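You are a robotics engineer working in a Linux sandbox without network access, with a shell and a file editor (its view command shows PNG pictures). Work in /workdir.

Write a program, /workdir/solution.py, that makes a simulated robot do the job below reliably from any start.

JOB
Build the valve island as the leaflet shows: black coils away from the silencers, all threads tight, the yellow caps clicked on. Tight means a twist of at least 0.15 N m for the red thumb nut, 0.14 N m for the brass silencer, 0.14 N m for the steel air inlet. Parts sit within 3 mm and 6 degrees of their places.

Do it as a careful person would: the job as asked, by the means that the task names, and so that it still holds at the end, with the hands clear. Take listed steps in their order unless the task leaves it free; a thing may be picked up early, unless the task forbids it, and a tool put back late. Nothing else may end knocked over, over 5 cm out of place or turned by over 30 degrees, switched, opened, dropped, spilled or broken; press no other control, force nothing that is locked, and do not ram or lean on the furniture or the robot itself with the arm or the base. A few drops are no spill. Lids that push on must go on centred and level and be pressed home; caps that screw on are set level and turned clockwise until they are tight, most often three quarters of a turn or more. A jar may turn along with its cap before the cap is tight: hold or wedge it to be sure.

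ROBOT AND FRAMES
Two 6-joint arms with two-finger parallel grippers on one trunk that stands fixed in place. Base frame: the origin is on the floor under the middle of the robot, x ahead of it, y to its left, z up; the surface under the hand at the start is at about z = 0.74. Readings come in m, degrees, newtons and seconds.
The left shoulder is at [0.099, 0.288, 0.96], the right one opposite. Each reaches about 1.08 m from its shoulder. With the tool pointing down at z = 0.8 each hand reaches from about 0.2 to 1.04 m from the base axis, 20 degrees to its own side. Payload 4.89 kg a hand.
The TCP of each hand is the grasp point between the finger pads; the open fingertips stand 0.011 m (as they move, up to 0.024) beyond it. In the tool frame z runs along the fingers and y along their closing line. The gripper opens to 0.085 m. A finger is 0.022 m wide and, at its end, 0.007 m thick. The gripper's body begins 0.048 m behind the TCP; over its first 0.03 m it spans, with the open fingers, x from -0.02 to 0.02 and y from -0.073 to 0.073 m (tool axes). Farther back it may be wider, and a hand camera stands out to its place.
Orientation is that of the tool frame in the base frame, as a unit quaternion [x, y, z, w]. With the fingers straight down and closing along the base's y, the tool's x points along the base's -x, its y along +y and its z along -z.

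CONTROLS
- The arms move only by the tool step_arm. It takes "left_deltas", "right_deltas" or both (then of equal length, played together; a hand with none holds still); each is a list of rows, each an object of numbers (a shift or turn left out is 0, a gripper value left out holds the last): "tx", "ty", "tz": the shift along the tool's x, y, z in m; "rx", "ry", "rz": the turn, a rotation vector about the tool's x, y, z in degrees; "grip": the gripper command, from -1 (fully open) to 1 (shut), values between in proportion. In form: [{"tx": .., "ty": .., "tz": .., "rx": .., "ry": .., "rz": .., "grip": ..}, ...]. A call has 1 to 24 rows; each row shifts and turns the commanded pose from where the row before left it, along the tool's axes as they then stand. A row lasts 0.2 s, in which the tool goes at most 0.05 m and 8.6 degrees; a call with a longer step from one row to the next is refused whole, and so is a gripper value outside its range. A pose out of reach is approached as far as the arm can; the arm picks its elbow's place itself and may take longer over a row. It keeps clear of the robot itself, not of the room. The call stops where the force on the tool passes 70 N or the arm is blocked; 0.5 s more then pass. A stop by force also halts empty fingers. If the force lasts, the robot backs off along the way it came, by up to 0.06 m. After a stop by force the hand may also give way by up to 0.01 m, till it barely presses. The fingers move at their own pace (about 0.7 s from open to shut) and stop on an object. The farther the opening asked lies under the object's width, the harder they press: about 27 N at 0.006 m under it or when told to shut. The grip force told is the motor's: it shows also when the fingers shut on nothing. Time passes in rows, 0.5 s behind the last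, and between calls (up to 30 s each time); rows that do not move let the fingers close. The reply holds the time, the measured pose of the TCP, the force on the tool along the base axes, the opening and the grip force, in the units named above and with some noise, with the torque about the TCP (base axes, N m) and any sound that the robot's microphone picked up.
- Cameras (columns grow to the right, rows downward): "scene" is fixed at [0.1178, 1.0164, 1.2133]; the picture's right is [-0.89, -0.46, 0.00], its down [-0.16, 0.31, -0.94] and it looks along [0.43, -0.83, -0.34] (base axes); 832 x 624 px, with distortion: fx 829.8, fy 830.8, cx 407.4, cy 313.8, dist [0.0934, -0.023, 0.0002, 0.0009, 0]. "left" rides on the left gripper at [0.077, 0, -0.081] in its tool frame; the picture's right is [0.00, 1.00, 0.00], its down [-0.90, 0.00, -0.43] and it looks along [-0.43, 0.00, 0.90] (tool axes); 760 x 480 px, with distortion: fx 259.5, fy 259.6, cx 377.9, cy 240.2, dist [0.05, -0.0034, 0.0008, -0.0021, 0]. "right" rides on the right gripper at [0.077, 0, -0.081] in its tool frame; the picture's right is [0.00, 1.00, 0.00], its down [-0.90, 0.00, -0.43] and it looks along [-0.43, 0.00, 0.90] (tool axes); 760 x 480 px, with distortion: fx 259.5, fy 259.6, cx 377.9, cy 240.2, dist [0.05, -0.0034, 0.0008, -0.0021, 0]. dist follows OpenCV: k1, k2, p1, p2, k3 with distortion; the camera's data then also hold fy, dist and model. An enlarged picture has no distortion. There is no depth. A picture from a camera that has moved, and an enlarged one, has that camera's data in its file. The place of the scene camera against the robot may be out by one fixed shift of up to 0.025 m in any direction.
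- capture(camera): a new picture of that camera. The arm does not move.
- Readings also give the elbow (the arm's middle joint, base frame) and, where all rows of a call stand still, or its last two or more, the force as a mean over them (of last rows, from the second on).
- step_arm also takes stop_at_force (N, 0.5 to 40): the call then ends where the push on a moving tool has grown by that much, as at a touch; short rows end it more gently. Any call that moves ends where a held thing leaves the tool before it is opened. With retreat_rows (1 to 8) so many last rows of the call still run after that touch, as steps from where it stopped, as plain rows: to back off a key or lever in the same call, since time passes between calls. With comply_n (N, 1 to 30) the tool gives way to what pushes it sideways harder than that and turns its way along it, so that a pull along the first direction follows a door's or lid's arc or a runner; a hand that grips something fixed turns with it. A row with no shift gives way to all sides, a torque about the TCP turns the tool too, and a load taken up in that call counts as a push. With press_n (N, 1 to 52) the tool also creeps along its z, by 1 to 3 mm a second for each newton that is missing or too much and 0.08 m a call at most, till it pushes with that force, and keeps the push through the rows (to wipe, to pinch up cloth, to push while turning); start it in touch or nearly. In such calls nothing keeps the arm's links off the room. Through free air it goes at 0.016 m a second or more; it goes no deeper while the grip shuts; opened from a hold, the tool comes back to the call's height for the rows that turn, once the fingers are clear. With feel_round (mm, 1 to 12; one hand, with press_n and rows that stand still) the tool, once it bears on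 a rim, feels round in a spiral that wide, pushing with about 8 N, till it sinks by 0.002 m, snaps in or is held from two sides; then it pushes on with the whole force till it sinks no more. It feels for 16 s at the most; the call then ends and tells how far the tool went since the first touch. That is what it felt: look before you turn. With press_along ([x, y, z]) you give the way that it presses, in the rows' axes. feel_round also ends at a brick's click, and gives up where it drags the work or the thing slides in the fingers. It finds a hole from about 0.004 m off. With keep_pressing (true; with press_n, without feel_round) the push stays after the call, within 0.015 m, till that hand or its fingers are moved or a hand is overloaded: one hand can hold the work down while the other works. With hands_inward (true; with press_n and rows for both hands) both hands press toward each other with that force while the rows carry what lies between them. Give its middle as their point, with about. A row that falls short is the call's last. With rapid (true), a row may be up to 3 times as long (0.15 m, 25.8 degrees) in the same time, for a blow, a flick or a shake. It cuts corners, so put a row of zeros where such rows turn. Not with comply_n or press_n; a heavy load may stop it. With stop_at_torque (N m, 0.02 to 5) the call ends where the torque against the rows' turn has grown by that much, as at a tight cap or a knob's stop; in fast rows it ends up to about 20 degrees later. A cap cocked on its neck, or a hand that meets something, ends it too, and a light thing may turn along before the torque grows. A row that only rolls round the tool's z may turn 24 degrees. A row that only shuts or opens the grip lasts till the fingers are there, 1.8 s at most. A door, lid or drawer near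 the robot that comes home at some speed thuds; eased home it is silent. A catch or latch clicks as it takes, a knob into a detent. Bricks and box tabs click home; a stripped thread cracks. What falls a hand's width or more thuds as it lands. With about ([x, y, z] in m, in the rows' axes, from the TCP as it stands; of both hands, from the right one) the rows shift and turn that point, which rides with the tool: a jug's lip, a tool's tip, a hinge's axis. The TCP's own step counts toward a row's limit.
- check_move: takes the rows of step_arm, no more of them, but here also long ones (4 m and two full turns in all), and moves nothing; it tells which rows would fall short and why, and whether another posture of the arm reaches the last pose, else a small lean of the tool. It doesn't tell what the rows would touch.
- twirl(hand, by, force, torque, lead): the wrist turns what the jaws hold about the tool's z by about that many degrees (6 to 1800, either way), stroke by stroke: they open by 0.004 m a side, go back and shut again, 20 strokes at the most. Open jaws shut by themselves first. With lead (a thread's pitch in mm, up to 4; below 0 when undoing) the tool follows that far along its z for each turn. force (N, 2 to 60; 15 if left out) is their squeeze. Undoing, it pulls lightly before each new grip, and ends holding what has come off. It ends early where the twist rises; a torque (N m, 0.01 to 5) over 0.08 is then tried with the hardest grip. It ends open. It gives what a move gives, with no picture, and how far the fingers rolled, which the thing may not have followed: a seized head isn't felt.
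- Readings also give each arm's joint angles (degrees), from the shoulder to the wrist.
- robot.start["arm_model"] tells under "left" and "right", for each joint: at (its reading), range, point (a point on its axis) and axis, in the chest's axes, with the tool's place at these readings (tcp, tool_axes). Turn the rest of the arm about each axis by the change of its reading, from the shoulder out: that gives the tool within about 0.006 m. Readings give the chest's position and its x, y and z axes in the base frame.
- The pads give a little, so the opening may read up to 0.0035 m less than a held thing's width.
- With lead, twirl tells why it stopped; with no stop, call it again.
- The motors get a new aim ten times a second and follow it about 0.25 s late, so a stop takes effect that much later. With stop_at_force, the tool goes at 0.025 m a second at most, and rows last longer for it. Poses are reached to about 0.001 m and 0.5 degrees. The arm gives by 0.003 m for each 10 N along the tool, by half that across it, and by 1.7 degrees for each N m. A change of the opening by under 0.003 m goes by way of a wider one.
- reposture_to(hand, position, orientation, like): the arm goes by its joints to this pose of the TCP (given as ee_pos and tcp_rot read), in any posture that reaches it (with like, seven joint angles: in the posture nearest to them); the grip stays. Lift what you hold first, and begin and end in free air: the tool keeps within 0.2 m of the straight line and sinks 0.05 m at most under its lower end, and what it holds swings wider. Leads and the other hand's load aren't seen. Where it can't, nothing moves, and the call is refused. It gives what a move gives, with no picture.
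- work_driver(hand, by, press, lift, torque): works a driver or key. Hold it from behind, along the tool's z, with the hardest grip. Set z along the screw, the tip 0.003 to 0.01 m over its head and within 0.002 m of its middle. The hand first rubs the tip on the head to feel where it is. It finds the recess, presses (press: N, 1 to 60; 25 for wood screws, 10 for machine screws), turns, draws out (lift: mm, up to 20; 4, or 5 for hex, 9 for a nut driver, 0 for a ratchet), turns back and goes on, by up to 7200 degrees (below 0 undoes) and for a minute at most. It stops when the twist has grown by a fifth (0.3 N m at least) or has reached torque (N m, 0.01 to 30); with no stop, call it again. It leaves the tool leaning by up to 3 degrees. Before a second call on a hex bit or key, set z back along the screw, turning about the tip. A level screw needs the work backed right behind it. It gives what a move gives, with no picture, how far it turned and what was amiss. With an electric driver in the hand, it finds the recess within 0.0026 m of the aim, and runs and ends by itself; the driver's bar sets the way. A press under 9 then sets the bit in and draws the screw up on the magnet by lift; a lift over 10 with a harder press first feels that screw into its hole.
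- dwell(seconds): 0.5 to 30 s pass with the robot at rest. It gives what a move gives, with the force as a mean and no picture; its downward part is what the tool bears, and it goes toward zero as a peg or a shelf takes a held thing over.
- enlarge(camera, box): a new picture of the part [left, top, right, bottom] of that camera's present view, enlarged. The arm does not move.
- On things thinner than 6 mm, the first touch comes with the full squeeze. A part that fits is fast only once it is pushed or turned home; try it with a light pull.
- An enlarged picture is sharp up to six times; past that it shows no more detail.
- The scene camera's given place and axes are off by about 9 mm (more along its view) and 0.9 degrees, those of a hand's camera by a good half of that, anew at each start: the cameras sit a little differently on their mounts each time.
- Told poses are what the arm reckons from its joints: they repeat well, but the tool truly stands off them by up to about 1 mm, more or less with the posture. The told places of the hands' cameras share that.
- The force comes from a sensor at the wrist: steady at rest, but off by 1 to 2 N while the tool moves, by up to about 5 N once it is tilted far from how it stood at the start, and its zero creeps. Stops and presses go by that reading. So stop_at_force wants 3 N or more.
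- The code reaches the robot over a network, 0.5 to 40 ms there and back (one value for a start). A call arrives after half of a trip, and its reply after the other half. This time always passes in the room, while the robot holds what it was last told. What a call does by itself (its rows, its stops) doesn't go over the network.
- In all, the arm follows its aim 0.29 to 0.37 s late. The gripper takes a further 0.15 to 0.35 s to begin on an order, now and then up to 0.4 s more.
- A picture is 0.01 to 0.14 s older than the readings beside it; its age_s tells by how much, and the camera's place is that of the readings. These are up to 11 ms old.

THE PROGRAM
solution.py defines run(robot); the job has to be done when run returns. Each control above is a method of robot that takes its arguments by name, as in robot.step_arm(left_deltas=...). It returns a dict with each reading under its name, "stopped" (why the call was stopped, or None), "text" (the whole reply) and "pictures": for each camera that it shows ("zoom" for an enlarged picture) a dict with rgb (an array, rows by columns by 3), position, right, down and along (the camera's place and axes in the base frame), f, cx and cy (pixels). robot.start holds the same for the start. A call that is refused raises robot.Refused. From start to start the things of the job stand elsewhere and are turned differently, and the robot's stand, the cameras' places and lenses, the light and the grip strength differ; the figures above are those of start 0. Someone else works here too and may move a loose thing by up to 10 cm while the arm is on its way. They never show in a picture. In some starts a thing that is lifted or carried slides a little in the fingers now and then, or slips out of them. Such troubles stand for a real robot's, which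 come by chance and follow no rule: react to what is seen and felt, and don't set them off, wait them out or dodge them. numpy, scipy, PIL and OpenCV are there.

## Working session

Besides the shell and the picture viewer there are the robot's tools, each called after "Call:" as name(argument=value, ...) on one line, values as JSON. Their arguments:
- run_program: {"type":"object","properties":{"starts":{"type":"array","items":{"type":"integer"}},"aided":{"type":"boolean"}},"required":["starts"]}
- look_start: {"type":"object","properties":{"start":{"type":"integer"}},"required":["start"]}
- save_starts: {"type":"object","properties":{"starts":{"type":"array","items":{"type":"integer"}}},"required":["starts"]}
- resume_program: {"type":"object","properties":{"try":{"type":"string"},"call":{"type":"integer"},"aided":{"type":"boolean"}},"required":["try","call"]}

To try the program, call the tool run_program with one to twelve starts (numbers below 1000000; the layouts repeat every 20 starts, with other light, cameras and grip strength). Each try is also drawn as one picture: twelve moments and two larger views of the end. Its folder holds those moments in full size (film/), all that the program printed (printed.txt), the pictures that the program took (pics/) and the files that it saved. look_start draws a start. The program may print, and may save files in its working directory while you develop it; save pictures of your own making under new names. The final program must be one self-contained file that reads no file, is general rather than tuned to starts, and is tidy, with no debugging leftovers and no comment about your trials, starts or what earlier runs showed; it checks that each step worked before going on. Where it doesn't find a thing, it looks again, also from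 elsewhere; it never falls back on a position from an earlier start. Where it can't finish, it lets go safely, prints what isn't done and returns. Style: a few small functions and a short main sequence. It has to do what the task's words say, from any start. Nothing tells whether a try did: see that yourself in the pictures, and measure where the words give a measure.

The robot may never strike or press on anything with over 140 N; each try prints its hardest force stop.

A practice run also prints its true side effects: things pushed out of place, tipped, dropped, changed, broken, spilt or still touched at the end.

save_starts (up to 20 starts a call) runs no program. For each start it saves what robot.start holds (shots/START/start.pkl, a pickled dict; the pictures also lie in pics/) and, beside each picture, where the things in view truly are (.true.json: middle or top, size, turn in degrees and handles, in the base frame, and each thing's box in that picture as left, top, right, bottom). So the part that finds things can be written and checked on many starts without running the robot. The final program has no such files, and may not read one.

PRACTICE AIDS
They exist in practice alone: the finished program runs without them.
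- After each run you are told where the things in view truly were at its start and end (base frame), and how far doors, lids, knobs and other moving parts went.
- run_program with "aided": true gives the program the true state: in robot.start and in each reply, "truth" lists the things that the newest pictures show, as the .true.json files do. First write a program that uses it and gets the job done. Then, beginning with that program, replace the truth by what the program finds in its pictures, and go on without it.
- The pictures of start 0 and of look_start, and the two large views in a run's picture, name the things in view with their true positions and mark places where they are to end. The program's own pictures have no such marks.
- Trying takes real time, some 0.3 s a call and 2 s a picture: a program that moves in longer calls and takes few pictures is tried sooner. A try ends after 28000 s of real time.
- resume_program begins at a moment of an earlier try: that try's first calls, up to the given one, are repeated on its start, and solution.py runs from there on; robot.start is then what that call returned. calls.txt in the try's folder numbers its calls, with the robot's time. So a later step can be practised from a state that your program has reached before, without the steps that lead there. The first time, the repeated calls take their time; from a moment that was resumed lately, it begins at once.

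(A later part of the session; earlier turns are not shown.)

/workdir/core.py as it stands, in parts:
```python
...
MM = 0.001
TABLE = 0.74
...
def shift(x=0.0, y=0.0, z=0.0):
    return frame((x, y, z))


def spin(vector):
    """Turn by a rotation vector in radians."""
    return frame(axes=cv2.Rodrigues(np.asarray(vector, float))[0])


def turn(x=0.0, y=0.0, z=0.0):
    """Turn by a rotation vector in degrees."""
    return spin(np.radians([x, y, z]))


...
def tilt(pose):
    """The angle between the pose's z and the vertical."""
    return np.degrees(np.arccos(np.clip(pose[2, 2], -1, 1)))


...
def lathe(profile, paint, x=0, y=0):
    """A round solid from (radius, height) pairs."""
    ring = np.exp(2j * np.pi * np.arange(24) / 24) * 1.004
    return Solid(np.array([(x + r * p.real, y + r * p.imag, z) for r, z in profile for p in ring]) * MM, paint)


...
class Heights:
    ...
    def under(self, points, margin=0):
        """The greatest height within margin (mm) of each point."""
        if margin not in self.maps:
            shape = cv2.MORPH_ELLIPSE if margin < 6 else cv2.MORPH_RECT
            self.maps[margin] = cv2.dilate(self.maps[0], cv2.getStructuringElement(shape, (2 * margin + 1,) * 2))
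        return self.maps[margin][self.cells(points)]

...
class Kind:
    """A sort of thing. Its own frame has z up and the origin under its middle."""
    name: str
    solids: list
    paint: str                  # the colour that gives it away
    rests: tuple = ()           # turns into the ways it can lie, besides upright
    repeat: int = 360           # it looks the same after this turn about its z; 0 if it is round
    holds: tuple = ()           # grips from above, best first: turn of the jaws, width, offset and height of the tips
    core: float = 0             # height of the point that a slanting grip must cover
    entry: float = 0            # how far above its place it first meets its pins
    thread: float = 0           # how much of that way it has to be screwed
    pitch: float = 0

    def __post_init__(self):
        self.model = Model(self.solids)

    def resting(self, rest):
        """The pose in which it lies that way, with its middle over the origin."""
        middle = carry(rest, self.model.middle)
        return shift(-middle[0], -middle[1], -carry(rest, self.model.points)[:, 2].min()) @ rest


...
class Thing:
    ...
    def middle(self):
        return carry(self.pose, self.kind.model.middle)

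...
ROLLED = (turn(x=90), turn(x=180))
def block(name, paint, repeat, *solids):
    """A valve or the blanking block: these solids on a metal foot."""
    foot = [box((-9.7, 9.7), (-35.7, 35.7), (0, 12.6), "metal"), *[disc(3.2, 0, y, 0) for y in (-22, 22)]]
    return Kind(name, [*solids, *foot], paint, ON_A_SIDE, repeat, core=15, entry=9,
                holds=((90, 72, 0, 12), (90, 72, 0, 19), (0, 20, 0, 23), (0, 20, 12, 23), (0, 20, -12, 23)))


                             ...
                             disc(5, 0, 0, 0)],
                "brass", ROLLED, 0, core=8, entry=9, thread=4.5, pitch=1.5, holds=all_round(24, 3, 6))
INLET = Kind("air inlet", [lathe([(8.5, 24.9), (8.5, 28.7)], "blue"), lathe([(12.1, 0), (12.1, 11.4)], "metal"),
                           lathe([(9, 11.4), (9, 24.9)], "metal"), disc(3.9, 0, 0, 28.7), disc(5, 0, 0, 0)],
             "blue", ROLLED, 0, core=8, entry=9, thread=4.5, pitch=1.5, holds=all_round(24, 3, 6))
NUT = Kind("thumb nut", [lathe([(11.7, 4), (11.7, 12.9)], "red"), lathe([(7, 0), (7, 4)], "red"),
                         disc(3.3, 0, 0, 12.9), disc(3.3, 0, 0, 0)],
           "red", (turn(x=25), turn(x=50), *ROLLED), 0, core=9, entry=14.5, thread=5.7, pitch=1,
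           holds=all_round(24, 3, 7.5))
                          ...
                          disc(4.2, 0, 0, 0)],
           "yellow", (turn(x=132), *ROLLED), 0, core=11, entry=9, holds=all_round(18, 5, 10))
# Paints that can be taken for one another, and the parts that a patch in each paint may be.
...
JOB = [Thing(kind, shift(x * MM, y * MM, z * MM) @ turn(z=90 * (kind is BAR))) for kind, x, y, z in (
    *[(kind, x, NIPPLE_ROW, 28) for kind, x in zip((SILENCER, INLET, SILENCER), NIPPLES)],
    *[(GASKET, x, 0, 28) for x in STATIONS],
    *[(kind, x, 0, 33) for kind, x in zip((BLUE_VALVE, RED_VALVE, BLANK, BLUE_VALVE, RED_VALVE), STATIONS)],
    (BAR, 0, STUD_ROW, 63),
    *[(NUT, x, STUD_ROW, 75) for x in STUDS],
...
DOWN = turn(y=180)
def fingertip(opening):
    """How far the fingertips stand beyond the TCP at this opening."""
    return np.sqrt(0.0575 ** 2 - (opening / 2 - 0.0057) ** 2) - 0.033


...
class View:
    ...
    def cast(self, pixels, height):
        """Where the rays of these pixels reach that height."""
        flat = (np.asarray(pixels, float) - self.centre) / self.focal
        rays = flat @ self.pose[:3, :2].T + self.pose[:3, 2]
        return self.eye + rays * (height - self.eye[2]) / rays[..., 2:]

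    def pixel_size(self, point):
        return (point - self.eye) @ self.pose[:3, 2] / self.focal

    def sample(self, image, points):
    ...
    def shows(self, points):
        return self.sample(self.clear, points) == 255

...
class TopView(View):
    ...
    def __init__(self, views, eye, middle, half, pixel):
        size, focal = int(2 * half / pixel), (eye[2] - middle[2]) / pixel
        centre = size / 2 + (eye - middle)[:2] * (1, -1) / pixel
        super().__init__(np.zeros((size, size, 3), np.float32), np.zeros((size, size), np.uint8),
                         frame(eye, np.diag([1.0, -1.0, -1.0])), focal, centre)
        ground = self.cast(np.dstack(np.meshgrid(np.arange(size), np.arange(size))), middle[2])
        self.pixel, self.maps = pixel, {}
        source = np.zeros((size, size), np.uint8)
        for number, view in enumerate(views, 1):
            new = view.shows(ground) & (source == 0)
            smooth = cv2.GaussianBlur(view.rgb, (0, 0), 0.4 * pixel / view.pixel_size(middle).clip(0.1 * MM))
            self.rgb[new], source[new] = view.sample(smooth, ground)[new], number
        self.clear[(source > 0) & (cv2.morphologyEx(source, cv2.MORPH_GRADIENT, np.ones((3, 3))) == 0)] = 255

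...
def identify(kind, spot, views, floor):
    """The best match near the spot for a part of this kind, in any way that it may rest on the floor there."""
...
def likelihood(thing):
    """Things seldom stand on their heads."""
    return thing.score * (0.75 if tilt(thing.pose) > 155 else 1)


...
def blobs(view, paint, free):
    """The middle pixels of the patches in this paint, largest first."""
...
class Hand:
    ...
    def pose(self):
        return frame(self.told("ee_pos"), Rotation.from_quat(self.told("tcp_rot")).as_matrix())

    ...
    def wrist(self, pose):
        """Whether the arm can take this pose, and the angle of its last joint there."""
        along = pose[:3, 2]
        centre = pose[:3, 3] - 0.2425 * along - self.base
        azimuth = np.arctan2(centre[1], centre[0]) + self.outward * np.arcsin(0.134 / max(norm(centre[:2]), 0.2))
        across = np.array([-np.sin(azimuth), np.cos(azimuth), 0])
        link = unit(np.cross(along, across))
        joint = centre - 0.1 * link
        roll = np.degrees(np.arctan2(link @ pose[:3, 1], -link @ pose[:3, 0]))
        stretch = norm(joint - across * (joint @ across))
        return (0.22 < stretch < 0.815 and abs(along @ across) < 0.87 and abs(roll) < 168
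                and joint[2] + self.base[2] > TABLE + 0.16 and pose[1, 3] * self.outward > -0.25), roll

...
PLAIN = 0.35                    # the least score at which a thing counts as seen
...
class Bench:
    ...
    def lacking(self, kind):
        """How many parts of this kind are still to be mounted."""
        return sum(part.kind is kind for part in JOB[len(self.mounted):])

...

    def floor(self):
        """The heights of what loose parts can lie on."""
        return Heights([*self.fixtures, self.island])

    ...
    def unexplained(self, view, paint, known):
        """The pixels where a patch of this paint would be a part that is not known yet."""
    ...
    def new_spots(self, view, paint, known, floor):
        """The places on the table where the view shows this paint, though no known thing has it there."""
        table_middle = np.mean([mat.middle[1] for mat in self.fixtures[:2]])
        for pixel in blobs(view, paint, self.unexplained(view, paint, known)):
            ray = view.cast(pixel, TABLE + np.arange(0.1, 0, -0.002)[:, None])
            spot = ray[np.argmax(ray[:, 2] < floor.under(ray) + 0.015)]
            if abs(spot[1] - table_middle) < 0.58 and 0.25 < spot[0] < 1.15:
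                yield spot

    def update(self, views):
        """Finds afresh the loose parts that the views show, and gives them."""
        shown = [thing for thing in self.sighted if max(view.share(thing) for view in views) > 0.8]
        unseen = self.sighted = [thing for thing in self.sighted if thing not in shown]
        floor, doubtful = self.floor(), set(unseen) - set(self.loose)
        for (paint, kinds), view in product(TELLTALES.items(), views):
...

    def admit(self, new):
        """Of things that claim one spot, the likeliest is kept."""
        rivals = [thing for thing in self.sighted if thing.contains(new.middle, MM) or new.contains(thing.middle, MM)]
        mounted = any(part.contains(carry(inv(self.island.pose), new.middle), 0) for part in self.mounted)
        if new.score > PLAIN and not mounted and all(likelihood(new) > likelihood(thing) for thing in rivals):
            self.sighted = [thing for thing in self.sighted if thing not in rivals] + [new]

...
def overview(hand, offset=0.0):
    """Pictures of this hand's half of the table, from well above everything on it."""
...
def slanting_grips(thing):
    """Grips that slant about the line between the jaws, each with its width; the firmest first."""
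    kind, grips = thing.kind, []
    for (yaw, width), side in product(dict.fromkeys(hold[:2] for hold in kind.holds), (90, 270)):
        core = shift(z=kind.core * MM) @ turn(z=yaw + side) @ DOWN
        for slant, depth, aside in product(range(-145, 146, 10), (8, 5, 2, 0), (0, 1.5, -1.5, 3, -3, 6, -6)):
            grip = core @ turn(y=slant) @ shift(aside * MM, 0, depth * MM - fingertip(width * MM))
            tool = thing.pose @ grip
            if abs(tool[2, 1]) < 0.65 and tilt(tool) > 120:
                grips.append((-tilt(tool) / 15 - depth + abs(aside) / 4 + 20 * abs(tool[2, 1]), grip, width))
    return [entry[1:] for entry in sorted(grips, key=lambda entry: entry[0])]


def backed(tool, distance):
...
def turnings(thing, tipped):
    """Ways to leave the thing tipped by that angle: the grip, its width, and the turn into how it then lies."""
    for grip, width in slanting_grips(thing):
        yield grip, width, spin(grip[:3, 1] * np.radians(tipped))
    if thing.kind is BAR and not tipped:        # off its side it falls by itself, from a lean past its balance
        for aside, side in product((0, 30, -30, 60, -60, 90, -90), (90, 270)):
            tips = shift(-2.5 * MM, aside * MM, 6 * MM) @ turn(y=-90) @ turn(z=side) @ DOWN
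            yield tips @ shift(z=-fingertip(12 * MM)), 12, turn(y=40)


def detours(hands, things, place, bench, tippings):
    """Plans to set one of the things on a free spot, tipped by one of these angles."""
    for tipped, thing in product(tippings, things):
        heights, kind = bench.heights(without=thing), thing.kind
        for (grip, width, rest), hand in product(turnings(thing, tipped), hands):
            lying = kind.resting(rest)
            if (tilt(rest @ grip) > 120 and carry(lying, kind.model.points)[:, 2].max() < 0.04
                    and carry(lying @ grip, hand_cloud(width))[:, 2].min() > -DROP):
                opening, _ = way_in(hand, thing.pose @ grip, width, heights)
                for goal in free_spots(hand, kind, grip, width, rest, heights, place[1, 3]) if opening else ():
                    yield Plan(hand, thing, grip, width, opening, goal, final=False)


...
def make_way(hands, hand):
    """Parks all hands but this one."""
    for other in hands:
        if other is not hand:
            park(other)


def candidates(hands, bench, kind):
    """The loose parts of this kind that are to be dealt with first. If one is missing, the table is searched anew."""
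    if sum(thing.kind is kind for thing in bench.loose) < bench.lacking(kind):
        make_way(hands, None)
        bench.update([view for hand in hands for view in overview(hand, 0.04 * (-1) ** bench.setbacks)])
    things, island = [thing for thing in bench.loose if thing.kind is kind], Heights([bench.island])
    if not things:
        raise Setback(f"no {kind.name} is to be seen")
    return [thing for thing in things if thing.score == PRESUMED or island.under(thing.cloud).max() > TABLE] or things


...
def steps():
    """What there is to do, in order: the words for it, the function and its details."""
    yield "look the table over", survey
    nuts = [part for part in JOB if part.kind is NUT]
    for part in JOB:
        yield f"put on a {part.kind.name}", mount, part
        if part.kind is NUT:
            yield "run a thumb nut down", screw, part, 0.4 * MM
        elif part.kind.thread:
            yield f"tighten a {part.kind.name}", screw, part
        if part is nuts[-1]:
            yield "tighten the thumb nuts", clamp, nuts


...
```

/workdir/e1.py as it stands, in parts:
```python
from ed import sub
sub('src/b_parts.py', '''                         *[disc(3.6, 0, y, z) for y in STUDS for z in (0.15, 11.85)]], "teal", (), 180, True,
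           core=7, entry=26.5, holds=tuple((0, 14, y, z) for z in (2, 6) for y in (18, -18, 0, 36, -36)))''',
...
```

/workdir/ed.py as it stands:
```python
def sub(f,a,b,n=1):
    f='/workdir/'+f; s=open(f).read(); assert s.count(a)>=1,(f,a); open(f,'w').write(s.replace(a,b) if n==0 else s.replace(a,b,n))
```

```bash
cd /workdir && python - <<'E'
from ed import sub
b='src/b_parts.py'
sub(b,'lathe([(7, 0), (7, 4)], "red")','lathe([(8.5, 0), (8.5, 4)], "red")')
sub(b,'''    entry: float = 0 ''','''    tall: int = 0               # from foot to top, if it can be gripped that way when it lies
    entry: float = 0 ''')
sub(b,'repeat, core=15, entry=9,','repeat, core=15, tall=30, entry=9,')
sub(b,'''"brass", ROLLED, 0, core=8, entry=9,''','''"brass", ROLLED, 0, core=8, tall=31, entry=9,''')
sub(b,'''"blue", ROLLED, 0, core=8, entry=9,''','''"blue", ROLLED, 0, core=8, tall=29, entry=9,''')
sub(b,'''0, core=9, entry=14.5,''','''0, core=9, tall=13, entry=14.5,''')
sub(b,'''0, core=11, entry=9,''','''0, core=11, tall=25, entry=9,''')

c='src/c_vision.py'
sub(c,'''        return (point - self.eye) @ self.pose[:3, 2] / self.focal
''','''        return max((point - self.eye) @ self.pose[:3, 2], 0.03) / self.focal
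''')
sub(c,'''view.pixel_size(middle).clip(0.1 * MM))''','''max(view.pixel_size(middle), 0.1 * MM))''')
sub(c,'''    """Things seldom stand on their heads."""
    return thing.score * (0.75 if tilt(thing.pose) > 155 else 1)''','''    """Apart from the flat nut, things seldom stand on their heads."""
    return thing.score * (0.75 if tilt(thing.pose) > 155 and thing.kind is not NUT else 1)''')

d='src/d_hand.py'
sub(d,'''        return (0.22 < stretch < 0.815 and abs(along @ across) < 0.87 and abs(roll) < 168
''','''        off_the_trunk = centre[0] + self.base[0] > 0.33 or centre[1] * self.outward > -0.2
        return (0.22 < stretch < 0.815 and abs(along @ across) < 0.87 and abs(roll) < 168 and off_the_trunk
''')

e='src/e_bench.py'
sub(e,'''        table_middle = np.mean([mat.middle[1] for mat in self.fixtures[:2]])
        for pixel in blobs(view, paint, self.unexplained(view, paint, known)):
            ray = view.cast(pixel, TABLE + np.arange(0.1, 0, -0.002)[:, None])
            spot = ray[np.argmax(ray[:, 2] < floor.under(ray) + 0.015)]
            if abs(spot[1] - table_middle) < 0.58 and 0.25 < spot[0] < 1.15:
                yield spot
''','''        for pixel in blobs(view, paint, self.unexplained(view, paint, known)):
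            ray = view.cast(pixel, TABLE + np.arange(0.1, 0, -0.002)[:, None])
            spot = ray[np.argmax(ray[:, 2] < floor.under(ray) + 0.015)]
            if self.has_place(spot, floor):
                yield spot

    def has_place(self, spot, floor):
        """Whether a part can lie there: on this table, and not high on the leaflet."""
        aside = spot[1] - np.mean([mat.middle[1] for mat in self.fixtures[:2]])
        return abs(aside) < 0.58 and 0.25 < spot[0] < 1.15 and floor.under(spot[None]) < TABLE + 0.1
''')
sub(e,'''    def admit(self, new):
''','''    def comb(self, kind, views):
        """Tries the shape of a part everywhere, for one that does not show its colour."""
        floor, step = self.floor(), kind.model.radius + 0.025
        for spot in np.array(list(product(np.arange(0.3, 1.1, step), np.arange(-0.8, 0.8, step), [TABLE]))):
            if self.has_place(spot, floor) and any(view.shows(spot[None]) for view in views):
                self.admit(identify(kind, spot, views, floor))

    def admit(self, new):
''')
sub(e,'''    def floor(self):
''','''    def misses(self, kind, least=PLAIN):
        """Whether fewer parts of this kind have been sighted with that score than are needed."""
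        return sum(thing.kind is kind and thing.score > least for thing in self.loose) < self.lacking(kind)

    def floor(self):
''')

g='src/g_grips.py'
sub(g,'''    kind, grips = thing.kind, []
    for (yaw, width), side in product(dict.fromkeys(hold[:2] for hold in kind.holds), (90, 270)):
        core = shift(z=kind.core * MM) @ turn(z=yaw + side) @ DOWN
        for slant, depth, aside in product(range(-145, 146, 10), (8, 5, 2, 0), (0, 1.5, -1.5, 3, -3, 6, -6)):
            grip = core @ turn(y=slant) @ shift(aside * MM, 0, depth * MM - fingertip(width * MM))
            tool = thing.pose @ grip
            if abs(tool[2, 1]) < 0.65 and tilt(tool) > 120:
                grips.append((-tilt(tool) / 15 - depth + abs(aside) / 4 + 20 * abs(tool[2, 1]), grip, width))
''','''    kind, grips = thing.kind, []
    cores = [(shift(z=kind.core * MM) @ turn(z=yaw + side) @ DOWN, width, 0)
             for (yaw, width), side in product(dict.fromkeys(hold[:2] for hold in kind.holds), (90, 270))]
    cores += [(shift(z=kind.tall / 2 * MM) @ turn(x=side), kind.tall, 6) for side in (90, 270) if kind.tall]
    for core, width, rank in cores:
        for slant, depth, aside in product(range(-145, 146, 10), (8, 5, 2, 0), (0, 1.5, -1.5, 3, -3, 6, -6)):
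            grip = core @ turn(y=slant) @ shift(aside * MM, 0, depth * MM - fingertip(width * MM))
            tool = thing.pose @ grip
            if abs(tool[2, 1]) < 0.65 and tilt(tool) > 120:
                grips.append((rank - tilt(tool) / 15 - depth + abs(aside) / 4 + 20 * abs(tool[2, 1]), grip, width))
''')
sub(g,'''        yield grip, width, spin(grip[:3, 1] * np.radians(tipped))
''','''        by_foot_and_top = abs(grip[2, 1]) > 0.5
        yield grip, width, turn(y=tipped) if by_foot_and_top else spin(grip[:3, 1] * np.radians(tipped))
''')
sub(g,'''        for (grip, width, rest), hand in product(turnings(thing, tipped), hands):
''','''        for (grip, width, rest), hand in product(turnings(thing, tipped), hands[::(-1) ** bench.setbacks]):
''')

h='src/h_steps.py'
sub(h,'''    if sum(thing.kind is kind for thing in bench.loose) < bench.lacking(kind):
        make_way(hands, None)
        bench.update([view for hand in hands for view in overview(hand, 0.04 * (-1) ** bench.setbacks)])
''','''    if bench.misses(kind):
        make_way(hands, None)
        views = [view for hand in hands for view in overview(hand, 0.04 * (-1) ** bench.setbacks)]
        bench.update(views)
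        if bench.misses(kind, 0.5):
            bench.comb(kind, views)
''')
sub(h,'''    yield "look the table over", survey
    nuts = [part for part in JOB if part.kind is NUT]
    for part in JOB:
        yield f"put on a {part.kind.name}", mount, part
        if part.kind is NUT:
            yield "run a thumb nut down", screw, part, 0.4 * MM
        elif part.kind.thread:
            yield f"tighten a {part.kind.name}", screw, part
''','''    yield "look the table over", survey
    nuts = [part for part in JOB if part.kind is NUT]
    for number, part in enumerate(JOB, 1):
        name = f"part {number} ({part.kind.name})"
        yield f"put on {name}", mount, part
        if part.kind is NUT:
            yield f"run down {name}", screw, part, 0.4 * MM
        elif part.kind.thread:
            yield f"tighten {name}", screw, part
''')
E
./build.sh hook.py; awk 'length>120{print FILENAME": "FNR}' core.py; python t15.py 26_1:182 26_1:184 26_1:191 26_1:177 26_8:187 26_9:231 26_10:118 26_15:157 26_15:155
```

```text
26_1:182 0.3s 
    thumb nut [564. 160. 774.] t179 0.92 NO PLAN 9.0s
26_1:184 0.3s 
    thumb nut [500. 320. 746.] t179 0.88 left w24/32 tool 44 stage 3.9s
26_1:191 0.2s 
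    thumb nut [460. 140. 747.] t179 0.89 left w24/32 tool 44 stage 4.2s
26_1:177 0.4s 
    thumb nut [521. -37. 746.] t1 0.91 left w24/38 tool 1 direct 0.2s
    signal cap [562. -93. 760.] t0 0.80
26_8:187 1.2s 
    signal cap [839. -51. 752.] t0 0.85
    red valve [737. 157. 759.] t86 0.67 left w30/42 tool 6 stage 2.0s
26_9:231 0.6s 
    blue valve [626. 235. 750.] t86 0.75 left w30/38 tool 6 stage 2.4s
26_10:118 1.3s 
    blanking block [928. 414. 755.] t1 0.73 left w72/85 tool 1 direct 0.2s
26_15:157 1.4s 
    signal cap [691. -76. 753.] t0 0.77
    blue valve [601. -61. 750.] t89 0.75 left w72/80 tool 44 stage 0.3s
    red valve [607.  32. 758.] t1 0.74
26_15:155 3.2s 
    thumb nut [658.  63. 746.] t0 0.87
    signal cap [691. -76. 752.] t1 0.73
    blue valve [595. -54. 750.] t88 0.71 left w72/85 tool 3 stage 3.1s
    red valve [608.  32. 759.] t0 0.67
```

```bash
cd /workdir && ls && wc -l src/*.py && cat build.sh && cat drop2.py && cat rep.sh && ls runs | tail -20
```

```text
build.sh
calibs.pkl
col.py
core.py
core_025.py
cpl.py
dev.py
drop.py
drop2.py
e1.py
ed.py
exp1.py
exp2.py
fitdim.py
geo.py
geo2.py
geo3.py
geo4.py
grip_view.py
hook.py
leaf.py
lib0.py
mkcal.py
mont.py
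mos.py
mv.py
pics
rep.sh
runs
shots
solution.py
src
src_017
src_020
src_023
src_025
start0
t1.py
t10.py
t11.py
t12.py
t13.py
t14.py
t15.py
t16.py
t17.py
t18.py
t19.py
t2.py
t20.py
t21.py
t22.py
t23.py
t24.py
t25.py
t26.py
t27.py
t3.py
t4.py
t5.py
t6.py
t7.py
t8.py
t9.py
tile.py
view
vv.py
  239 src/a_geometry.py
  174 src/b_parts.py
  279 src/c_vision.py
  175 src/d_hand.py
  117 src/e_bench.py
   93 src/f_survey.py
  152 src/g_grips.py
  312 src/h_steps.py
 1541 total
#!/bin/bash
# ./build.sh [dev files...]: core.py = src; solution.py = src + dev files
cd /workdir; cat src/[a-y]_*.py > core.py; cat core.py "$@" > solution.py


import random as _random
_dropped, _rng = {}, _random.Random()
_play = Hand.play
def _dropping(self, rows, **options):
    step = len(_B[0].mounted)
    if self.load and not options and len(rows) >= 4 and _dropped.get(step, 0) < 1 and sum(abs(r.get('tx', 0)) + abs(r.get('ty', 0)) for r in rows) > 0.05:
        _dropped[step] = _dropped.get(step, 0) + 1
        k = _rng.randrange(0, min(len(rows), 24) - 2)
        rows = [dict(r) for r in rows[:24]] + [{}] * max(0, k + 7 - len(rows)); rows = [dict(r) for r in rows[:24]]
        rows[k]['grip'] = 1 - 2 * min((self.opening + 5) / 85, 1)
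        self.came_from = self.pose; self.reading = self.call('step_arm', **{f'{self.side}_deltas': rows})
        self.reading = self.call('step_arm', **{f'{self.side}_deltas': [{'grip': 1}]})
        note(f'DROP {self.load.kind.name} row {k}/{len(rows)} open {self.opening}')
        if not self.holds(): raise Setback('dropped on purpose')
        return None
    return _play(self, rows, **options)
Hand.play = _dropping
def screw(hands, bench, part, *a): pass
#!/bin/bash
# short report of runs
for d in "$@"; do echo "#### $d  $(grep '^==' runs/$d/notes.txt | tail -1 | cut -c1-40) tight=$(grep -c TIGHT runs/$d/notes.txt) snaps=$(grep -c '^left.*True' runs/$d/notes.txt)"
grep -B1 '^!!\|^refind\|STAGE\|heard' runs/$d/notes.txt | grep -v '^--\|^==' | cut -c1-130
grep '^height' runs/$d/notes.txt | tail -8 | sed 's/.* \([-0-9.]*\) *\]/\1/' | tr '\n' ' '; echo
done
024_start44
024_start45
025_start46
025_start47
025_start48
025_start49
025_start50
025_start51
025_start52
025_start53
025_start54
025_start55
025_start56
025_start57
026_start1
026_start10
026_start15
026_start3
026_start8
026_start9
```

```bash
cd /workdir && cat src/a_geometry.py src/b_parts.py
```

```text
"""Builds the valve island of the leaflet: fittings, gaskets, blocks, clamp bar, thumb nuts, signal caps.

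Every thing is described by a few convex solids. The same description serves to find the thing in the
hand cameras' pictures, to fit its pose there, and to keep the gripper clear of it.
Poses are 4 x 4 matrices in metres; the shapes are written in millimetres.
"""
from dataclasses import dataclass, field
from functools import cached_property, lru_cache
from itertools import chain, islice, product

import cv2
import numpy as np
from numpy.linalg import inv, norm
from scipy.optimize import least_squares, linprog
from scipy.spatial import ConvexHull
from scipy.spatial.transform import Rotation

MM = 0.001
TABLE = 0.74
UP = np.array([0.0, 0.0, 1.0])


# ---------------------------------------------------------------- poses

def frame(position=(0, 0, 0), axes=None):
    pose = np.eye(4)
    pose[:3, 3] = position
    if axes is not None:
        pose[:3, :3] = axes
    return pose


def shift(x=0.0, y=0.0, z=0.0):
    return frame((x, y, z))


def spin(vector):
    """Turn by a rotation vector in radians."""
    return frame(axes=cv2.Rodrigues(np.asarray(vector, float))[0])


def turn(x=0.0, y=0.0, z=0.0):
    """Turn by a rotation vector in degrees."""
    return spin(np.radians([x, y, z]))


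def swing(old, new):
    """The smallest turn that takes one direction to another."""
    axis = np.cross(old, new)
    return spin(unit(axis) * np.arctan2(norm(axis), np.dot(old, new)))


def carry(pose, points):
    """Points given in the pose's frame, in the frame that the pose is given in."""
    return np.asarray(points) @ pose[:3, :3].T + pose[:3, 3]


def unit(vectors):
    return vectors / (norm(vectors, axis=-1, keepdims=True) + 1e-12)


def heading(vector):
    return np.degrees(np.arctan2(vector[1], vector[0]))


def angle_between(first, second):
    return np.degrees(Rotation.from_matrix(first[:3, :3].T @ second[:3, :3]).magnitude())


def tilt(pose):
    """The angle between the pose's z and the vertical."""
    return np.degrees(np.arccos(np.clip(pose[2, 2], -1, 1)))


def apart(first, second):
    return norm(first[:3, 3] - second[:3, 3])


# ---------------------------------------------------------------- shapes

class Solid:
    """The convex hull of some points, in one paint."""

    def __init__(self, points, paint):
        self.points, self.paint = np.asarray(points, float), paint
        self.hull = ConvexHull(self.points)
        self.planes = np.unique(self.hull.equations.round(6), axis=0)
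        self.middle = self.points.mean(0)
        self.radius = norm(self.points - self.middle, axis=1).max()

    def distance(self, points):
        """Negative inside; never more than the true distance."""
        return (points @ self.planes[:, :3].T + self.planes[:, 3]).max(1)

    def hides(self, eye, points):
        """For each point, whether the ray from the eye passes through the solid on its way there."""
        room = -(self.planes[:, :3] @ eye + self.planes[:, 3] + 0.2 * MM)
        rate = (points - eye) @ self.planes[:, :3].T + 1e-12
        enter = np.where(rate < 0, room / rate, 0).max(1)
        return enter < np.where(rate > 0, room / rate, 1).min(1).clip(max=1)

    @cached_property
    def edges(self):
        """Rows of point, direction, the two faces' normals and length, all along the edges."""
        normals, rows = self.hull.equations[:, :3], []
        for face, k in product(range(len(normals)), range(3)):
            other = self.hull.neighbors[face, k]
            if other > face and normals[face] @ normals[other] < 0.9999:
                a, b = self.points[np.delete(self.hull.simplices[face], k)]
                count = int(np.ceil(norm(b - a) / (2.5 * MM)))
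                rows += [[*(a + (b - a) * (i + 0.5) / count), *unit(b - a), *normals[face], *normals[other],
                          norm(b - a) / count] for i in range(count)]
        return np.array(rows)

    @cached_property
    def skin(self):
        """Rows of point and normal, strewn over the faces."""
        a, b, c = self.points[self.hull.simplices].transpose(1, 0, 2)
        areas = np.cumsum(norm(np.cross(b - a, c - a), axis=1) / 2)
        order = np.arange(int(areas[-1] / (3 * MM) ** 2) + 1) + 0.5
        face = np.searchsorted(areas, order / len(order) * areas[-1])
        u, v = np.sqrt(order * 0.7548777 % 1)[:, None], (order * 0.5698403 % 1)[:, None]
        points = a[face] * (1 - u) + b[face] * u * (1 - v) + c[face] * u * v
        return np.hstack([points, self.hull.equations[face, :3]])


def box(x, y, z, paint):
    return Solid(np.array(list(product(x, y, z))) * MM, paint)


def lathe(profile, paint, x=0, y=0):
    """A round solid from (radius, height) pairs."""
    ring = np.exp(2j * np.pi * np.arange(24) / 24) * 1.004
    return Solid(np.array([(x + r * p.real, y + r * p.imag, z) for r, z in profile for p in ring]) * MM, paint)


def disc(radius, x, y, z, paint=None):
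    """A round mark or the mouth of a hole."""
    return lathe([(radius, z - 0.05), (radius, z + 0.05)], paint, x, y)


class Model:
    """Solids that move as one; screens are other solids that may hide them."""

    def __init__(self, solids, screens=()):
        self.solids, self.screens = solids, screens
        self.points = np.vstack([s.points for s in solids])
        self.middle = (self.points.min(0) + self.points.max(0)) / 2
        self.radius = norm(self.points - self.middle, axis=1).max()

    @cached_property
    def edges(self):
        return np.vstack([s.edges for s in self.solids])

    @cached_property
    def skin(self):
        return np.vstack([s.skin for s in self.solids])

    @cached_property
    def paints(self):
        return np.concatenate([[s.paint or ""] * len(s.skin) for s in self.solids])

    @cached_property
    def cloud(self):
        return np.vstack([self.edges[:, :3], self.skin[:, :3]])

    def distance(self, points):
        return np.min([solid.distance(points) for solid in self.solids], axis=0)

    def seen(self, eye, points):
        rays, seen = unit(points - eye), np.ones(len(points), bool)
        for solid in (*self.solids, *self.screens):
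            if solid.hull.volume > (2 * MM) ** 3:
                towards = solid.middle - eye
                near = np.flatnonzero(towards @ towards - (rays @ towards) ** 2 < solid.radius ** 2)
                seen[near] &= ~solid.hides(eye, points[near])
        return seen

    def outline(self, pose, eye, most=900):
        """Points on the edges that show from eye, the direction across each, and the length each stands for."""
        eye = carry(inv(pose), eye)
        points, along, left, right, length = np.split(self.edges, [3, 6, 9, 12], axis=1)
        facing = ((eye - points) * left).sum(1) > 0, ((eye - points) * right).sum(1) > 0
        crease = (left * right).sum(1) < 0.75
        keep = np.flatnonzero((facing[0] != facing[1]) | (facing[0] & crease))
        keep = keep[::len(keep) // most + 1]
        keep = keep[self.seen(eye, points[keep])]
        across = np.cross(along[keep], unit(eye - points[keep]))
        return carry(pose, points[keep]), unit(across) @ pose[:3, :3].T, length[keep, 0] * norm(across, axis=1)

    def faces(self, pose, eye, most=250):
        """Points on the painted faces that show from eye, their paints, and how squarely they show."""
        eye = carry(inv(pose), eye)
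        facing = (unit(eye - self.skin[:, :3]) * self.skin[:, 3:]).sum(1)
        keep = np.flatnonzero((facing > 0.1) & (self.paints != ""))
        keep = keep[::len(keep) // most + 1]
        keep = keep[self.seen(eye, self.skin[keep, :3])]
        return carry(pose, self.skin[keep, :3]), self.paints[keep], facing[keep]


class Heights:
    """The height of whatever stands on each square millimetre of the table."""
    CORNER, SIZE = np.array([0.1, -0.9]), (1200, 1800)

    def __init__(self, things):
        self.maps = {0: np.full(self.SIZE, TABLE, np.float32)}
        for thing in things:
            for solid in thing.kind.solids:
                self.draw(solid, thing.pose)

    def draw(self, solid, pose):
        rows, columns = self.cells(carry(pose, solid.points))
        patch = np.s_[rows.min():rows.max() + 1, columns.min():columns.max() + 1]
        planes = solid.planes @ inv(pose) + (0, 0, 1e-9, -0.3 * MM)
        levels = -((np.dstack(np.mgrid[patch]) * MM + self.CORNER) @ planes[:, :2].T + planes[:, 3]) / planes[:, 2]
        top, bottom = levels[..., planes[:, 2] > 0].min(2), levels[..., planes[:, 2] < 0].max(2)
        self.maps[0][patch] = np.maximum(self.maps[0][patch], np.where(top > bottom, top - 0.3 * MM, 0))

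    def cells(self, points):
        return tuple(((points[:, :2] - self.CORNER) / MM).round().astype(int).clip(0, np.subtract(self.SIZE, 1)).T)

    def under(self, points, margin=0):
        """The greatest height within margin (mm) of each point."""
        if margin not in self.maps:
            shape = cv2.MORPH_ELLIPSE if margin < 6 else cv2.MORPH_RECT
            self.maps[margin] = cv2.dilate(self.maps[0], cv2.getStructuringElement(shape, (2 * margin + 1,) * 2))
        return self.maps[margin][self.cells(points)]

    def clear(self, points, margin, above=0.0):
        """Whether all points are that far above everything within the margin (mm)."""
        return (points[:, 2] > self.under(points, margin) + above).all()

    def settled(self, model, pose):
        """The pose after the model has sunk, or risen, to rest on what is under it."""
        middle, points = carry(pose, model.middle), carry(pose, model.cloud)
        points = points[points[:, 2] < points[:, 2].min() + 0.002]
        levers = np.column_stack([points[:, :2] - middle[:2], np.ones(len(points))])
        x, y, z = linprog((0, 0, 1), -levers, points[:, 2] - self.under(points), bounds=[(-0.3, 0.3)] * 3).x
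        return frame(middle + UP * z) @ spin((y, -x, 0)) @ frame(-middle) @ pose


# ---------------------------------------------------------------- the things of the job

@dataclass(eq=False)
class Kind:
    """A sort of thing. Its own frame has z up and the origin under its middle."""
    name: str
    solids: list
    paint: str                  # the colour that gives it away
    rests: tuple = ()           # turns into the ways it can lie, besides upright
    repeat: int = 360           # it looks the same after this turn about its z; 0 if it is round
    holds: tuple = ()           # grips from above, best first: turn of the jaws, width, offset and height of the tips
    core: float = 0             # height of the point that a slanting grip must cover
    tall: int = 0               # from foot to top, if it can be gripped that way when it lies
    entry: float = 0            # how far above its place it first meets its pins
    thread: float = 0           # how much of that way it has to be screwed
    pitch: float = 0

    def __post_init__(self):
        self.model = Model(self.solids)

    def resting(self, rest):
        """The pose in which it lies that way, with its middle over the origin."""
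        middle = carry(rest, self.model.middle)
        return shift(-middle[0], -middle[1], -carry(rest, self.model.points)[:, 2].min()) @ rest


@dataclass(eq=False)
class Thing:
    kind: Kind
    pose: np.ndarray
    score: float = 0.0

    @property
    def middle(self):
        return carry(self.pose, self.kind.model.middle)

    @property
    def cloud(self):
        return carry(self.pose, self.kind.model.cloud)

    @cached_property
    def solids(self):
        return [Solid(carry(self.pose, solid.points), solid.paint) for solid in self.kind.solids]

    def contains(self, point, margin=0.003):
        return self.kind.model.distance(carry(inv(self.pose), [point]))[0] < margin


STATIONS = (-72, -36, 0, 36, 72)
STUDS, STUD_ROW = (-110, 110), -12
NIPPLES, NIPPLE_ROW = (-70, 0, 70), -74
COIL_PIN = 24
RIBS = (-100, -50, 0, 50, 100)
ON_A_SIDE = (turn(y=90), turn(y=-90), turn(y=180))
ROLLED = (turn(x=90), turn(x=180))


def block(name, paint, repeat, *solids):
    """A valve or the blanking block: these solids on a metal foot."""
    foot = [box((-9.7, 9.7), (-35.7, 35.7), (0, 12.6), "metal"), *[disc(3.2, 0, y, 0) for y in (-22, 22)]]
    return Kind(name, [*solids, *foot], paint, ON_A_SIDE, repeat, core=15, tall=30, entry=9,
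                holds=((90, 72, 0, 12), (90, 72, 0, 19), (0, 20, 0, 23), (0, 20, 12, 23), (0, 20, -12, 23)))


def body(start, end, paint):
    return box((-9.7, 9.7), (start, end), (12.6, 29.7), paint)


def valve(name, paint):
    return block(name, paint, 360, body(-35.6, 11.8, paint), body(11.8, 35.6, "grey"),
                 disc(3.45, 0, -29, 31), lathe([(4, 29.7), (4, 37), (2.8, 39)], "metal", 0, COIL_PIN))


def all_round(width, *heights):
    """The holds on a round thing."""
    return tuple((yaw, width, 0, z) for z in heights for yaw in range(0, 180, 15))


PORTS = Model([disc(3.35, x, y, 28) for x in STATIONS for y in (-11, 0, 11)])
MANIFOLD = Kind("manifold", [
    box((-123.5, 123.5), (-91.5, 43.5), (0, 28), "metal"), *PORTS.solids,
    *[lathe([(2.4, 28), (2.4, 40.8), (1.5, 42)], None, x, y) for x in STATIONS for y in (-22, 22)],
    *[lathe([(2.7, 28), (3, 68), (3, 88), (2, 89.5)], None, x, STUD_ROW) for x in STUDS],
    *[lathe([(4.75, 28), (4.75, 35), (4, 37)], "brass", x, NIPPLE_ROW) for x in NIPPLES],
    *[box((x - 4, x + 4), (-99, -92), (9, 19), None) for x in STATIONS]], "metal")
GASKET_MAT = Kind("gasket mat", [box((-110, 110), (-125, 125), (0, 8), "grey"),
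                                 *[box((-86, -24), (y - 6, y + 6), (8, 17), None) for y in RIBS]], "grey")
PEG_MAT = Kind("peg mat", [
    box((-130, 130), (-115, 115), (0, 8), "grey"),
    *[lathe([(2.4, 8), (2.4, 13.5), (1.5, 15)], None, x, y) for x in (-60, 0, 60) for y in (-35, 25, 85)]], "grey")
LEAFLET = Kind("leaflet", [Solid(np.array([(x, y, z) for x, z in ((0, 0), (144, 260), (170, 0))
                                           for y in (-210, 210)]) * MM, "paper")], "paper")
# Each fixture with the solids that it is known by, and the middle of the area where it may stand.
FIXTURES = ((GASKET_MAT, [GASKET_MAT.solids[0], *[box((-91, -19), (y - 10, y + 10), (17, 22), "green") for y in RIBS]],
             (0.7, 0.3, TABLE)),
            (PEG_MAT, PEG_MAT.solids, (0.7, -0.28, TABLE)),
            (LEAFLET, [box((0, 6), (-210, 210), (0, 0.5), "paper")], (0.9, 0.05, TABLE)))

GASKET = Kind("gasket", [box((-9.9, 9.9), (-35.9, 35.9), (0.2, 4.8), "green"),
                         *[disc(3.2, 0, y, z) for y in (-22, -11, 0, 11, 22) for z in (0.2, 4.8)]], "green",
              (turn(x=30), turn(x=55), turn(y=35), turn(y=90)), 180, core=4, entry=14,
              holds=(*[(0, 20, y, 0.5) for y in (0, 9, -9, 18, -18)], *[(90, 72, x, 0.5) for x in (0, 5, -5)]))
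RED_VALVE, BLUE_VALVE = valve("red valve", "red"), valve("blue valve", "blue")
BLANK = block("blanking block", "grey", 180, body(-35.6, 35.6, "grey"))
BAR = Kind("clamp bar", [box((-6.85, 6.85), (-119.8, 119.8), (0.15, 11.85), "teal"),
                         *[disc(3.6, 0, y, z) for y in STUDS for z in (0.15, 11.85)]],
           "teal", (turn(y=90),), 180, core=7, entry=26.5,
           holds=tuple((0, 14, side * y, z) for z, y in ((2, 18), (2, 0), (2, 36), (6, 18), (6, 0), (6, 36), (2, 60),
                                                         (2, 85), (7.5, 0), (7.5, 18)) for side in (1, -1)))
SILENCER = Kind("silencer", [lathe([(11, 11.2), (8, 31)], "brass"), lathe([(12.2, 0), (12.2, 11.2)], "brass"),
                             disc(5, 0, 0, 0)],
                "brass", ROLLED, 0, core=8, tall=31, entry=9, thread=4.5, pitch=1.5, holds=all_round(24, 3, 6))
INLET = Kind("air inlet", [lathe([(8.5, 24.9), (8.5, 28.7)], "blue"), lathe([(12.1, 0), (12.1, 11.4)], "metal"),
                           lathe([(9, 11.4), (9, 24.9)], "metal"), disc(3.9, 0, 0, 28.7), disc(5, 0, 0, 0)],
             "blue", ROLLED, 0, core=8, tall=29, entry=9, thread=4.5, pitch=1.5, holds=all_round(24, 3, 6))
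NUT = Kind("thumb nut", [lathe([(11.7, 4), (11.7, 12.9)], "red"), lathe([(8.5, 0), (8.5, 4)], "red"),
                         disc(3.3, 0, 0, 12.9), disc(3.3, 0, 0, 0)],
           "red", (turn(x=25), turn(x=50), *ROLLED), 0, core=9, tall=13, entry=14.5, thread=5.7, pitch=1,
           holds=all_round(24, 3, 7.5))
CAP = Kind("signal cap", [lathe([(8.9, 0), (8.9, 19.7), (5, 21.8)], "yellow"), lathe([(5, 21.8), (4.2, 25)], "yellow"),
                          disc(4.2, 0, 0, 0)],
           "yellow", (turn(x=132), *ROLLED), 0, core=11, tall=25, entry=9, holds=all_round(18, 5, 10))
# Paints that can be taken for one another, and the parts that a patch in each paint may be.
LOOKALIKES = {"green": "teal", "teal": "green", "yellow": "brass"}
TELLTALES = {"green": [GASKET], "teal": [BAR], "red": [RED_VALVE, NUT], "blue": [BLUE_VALVE, INLET],
             "yellow": [SILENCER, CAP], "grey": [BLANK], "pale": [BLANK]}

# The leaflet's steps: each part with its place on the manifold.
JOB = [Thing(kind, shift(x * MM, y * MM, z * MM) @ turn(z=90 * (kind is BAR))) for kind, x, y, z in (
    *[(kind, x, NIPPLE_ROW, 28) for kind, x in zip((SILENCER, INLET, SILENCER), NIPPLES)],
    *[(GASKET, x, 0, 28) for x in STATIONS],
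    *[(kind, x, 0, 33) for kind, x in zip((BLUE_VALVE, RED_VALVE, BLANK, BLUE_VALVE, RED_VALVE), STATIONS)],
    (BAR, 0, STUD_ROW, 63),
    *[(NUT, x, STUD_ROW, 75) for x in STUDS],
    *[(CAP, x, COIL_PIN, 63) for x in STATIONS if x])]


# ---------------------------------------------------------------- the gripper

WIDE_OPEN = 85
DOWN = turn(y=180)


def fingertip(opening):
    """How far the fingertips stand beyond the TCP at this opening."""
    return np.sqrt(0.0575 ** 2 - (opening / 2 - 0.0057) ** 2) - 0.033


@lru_cache(maxsize=None)
def fingers(opening_mm):
    """Fingers, links and palm in the tool frame."""
    gap, tip = opening_mm / 2, fingertip(opening_mm * MM) / MM
    outlines = [(11, [(gap, tip), (gap + 7.5, tip), (gap + 7.5, tip - 38), (gap, tip - 38)]),
                (11, [(gap, tip - 6), (gap + 12, tip - 6), (gap + 14, tip - 9), (gap + 14, tip - 38), (gap, tip - 38)]),
                (16, [(gap, tip - 33), (gap + 14, tip - 33), (gap + 33, tip - 38), (gap + 33, tip - 50),
                      (66, -58), (66, -88), (10, -80)]),
                (20, [(gap, tip - 52), (gap + 12, tip - 52), (22, -80), (6, -80)]),
                (20, [(0, -48), (24, -48), (42, -75), (42, -92), (0, -92)])]
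    return Model([Solid(np.array([(x, side * y, z) for x in (-half, half) for y, z in outline]) * MM, None)
                  for half, outline in outlines for side in (-1, 1)])


WRIST = Model([lathe([(38, -90), (45, -180), (62, -200), (62, -300)], None),
               box((30, 100), (-15, 15), (-118, -72), None), box((-55, -30), (-20, 20), (-116, -74), None)])


@lru_cache(maxsize=None)
def hand_cloud(opening_mm):
    """Points on the gripper in the tool frame, densest on the faces that lead the way."""
    jaws = fingers(opening_mm)
    leading = jaws.skin[:, 5] > 0.1
    return np.vstack([jaws.edges[:, :3], jaws.skin[leading, :3], jaws.skin[~leading, :3][::3], WRIST.cloud[::12]])
```

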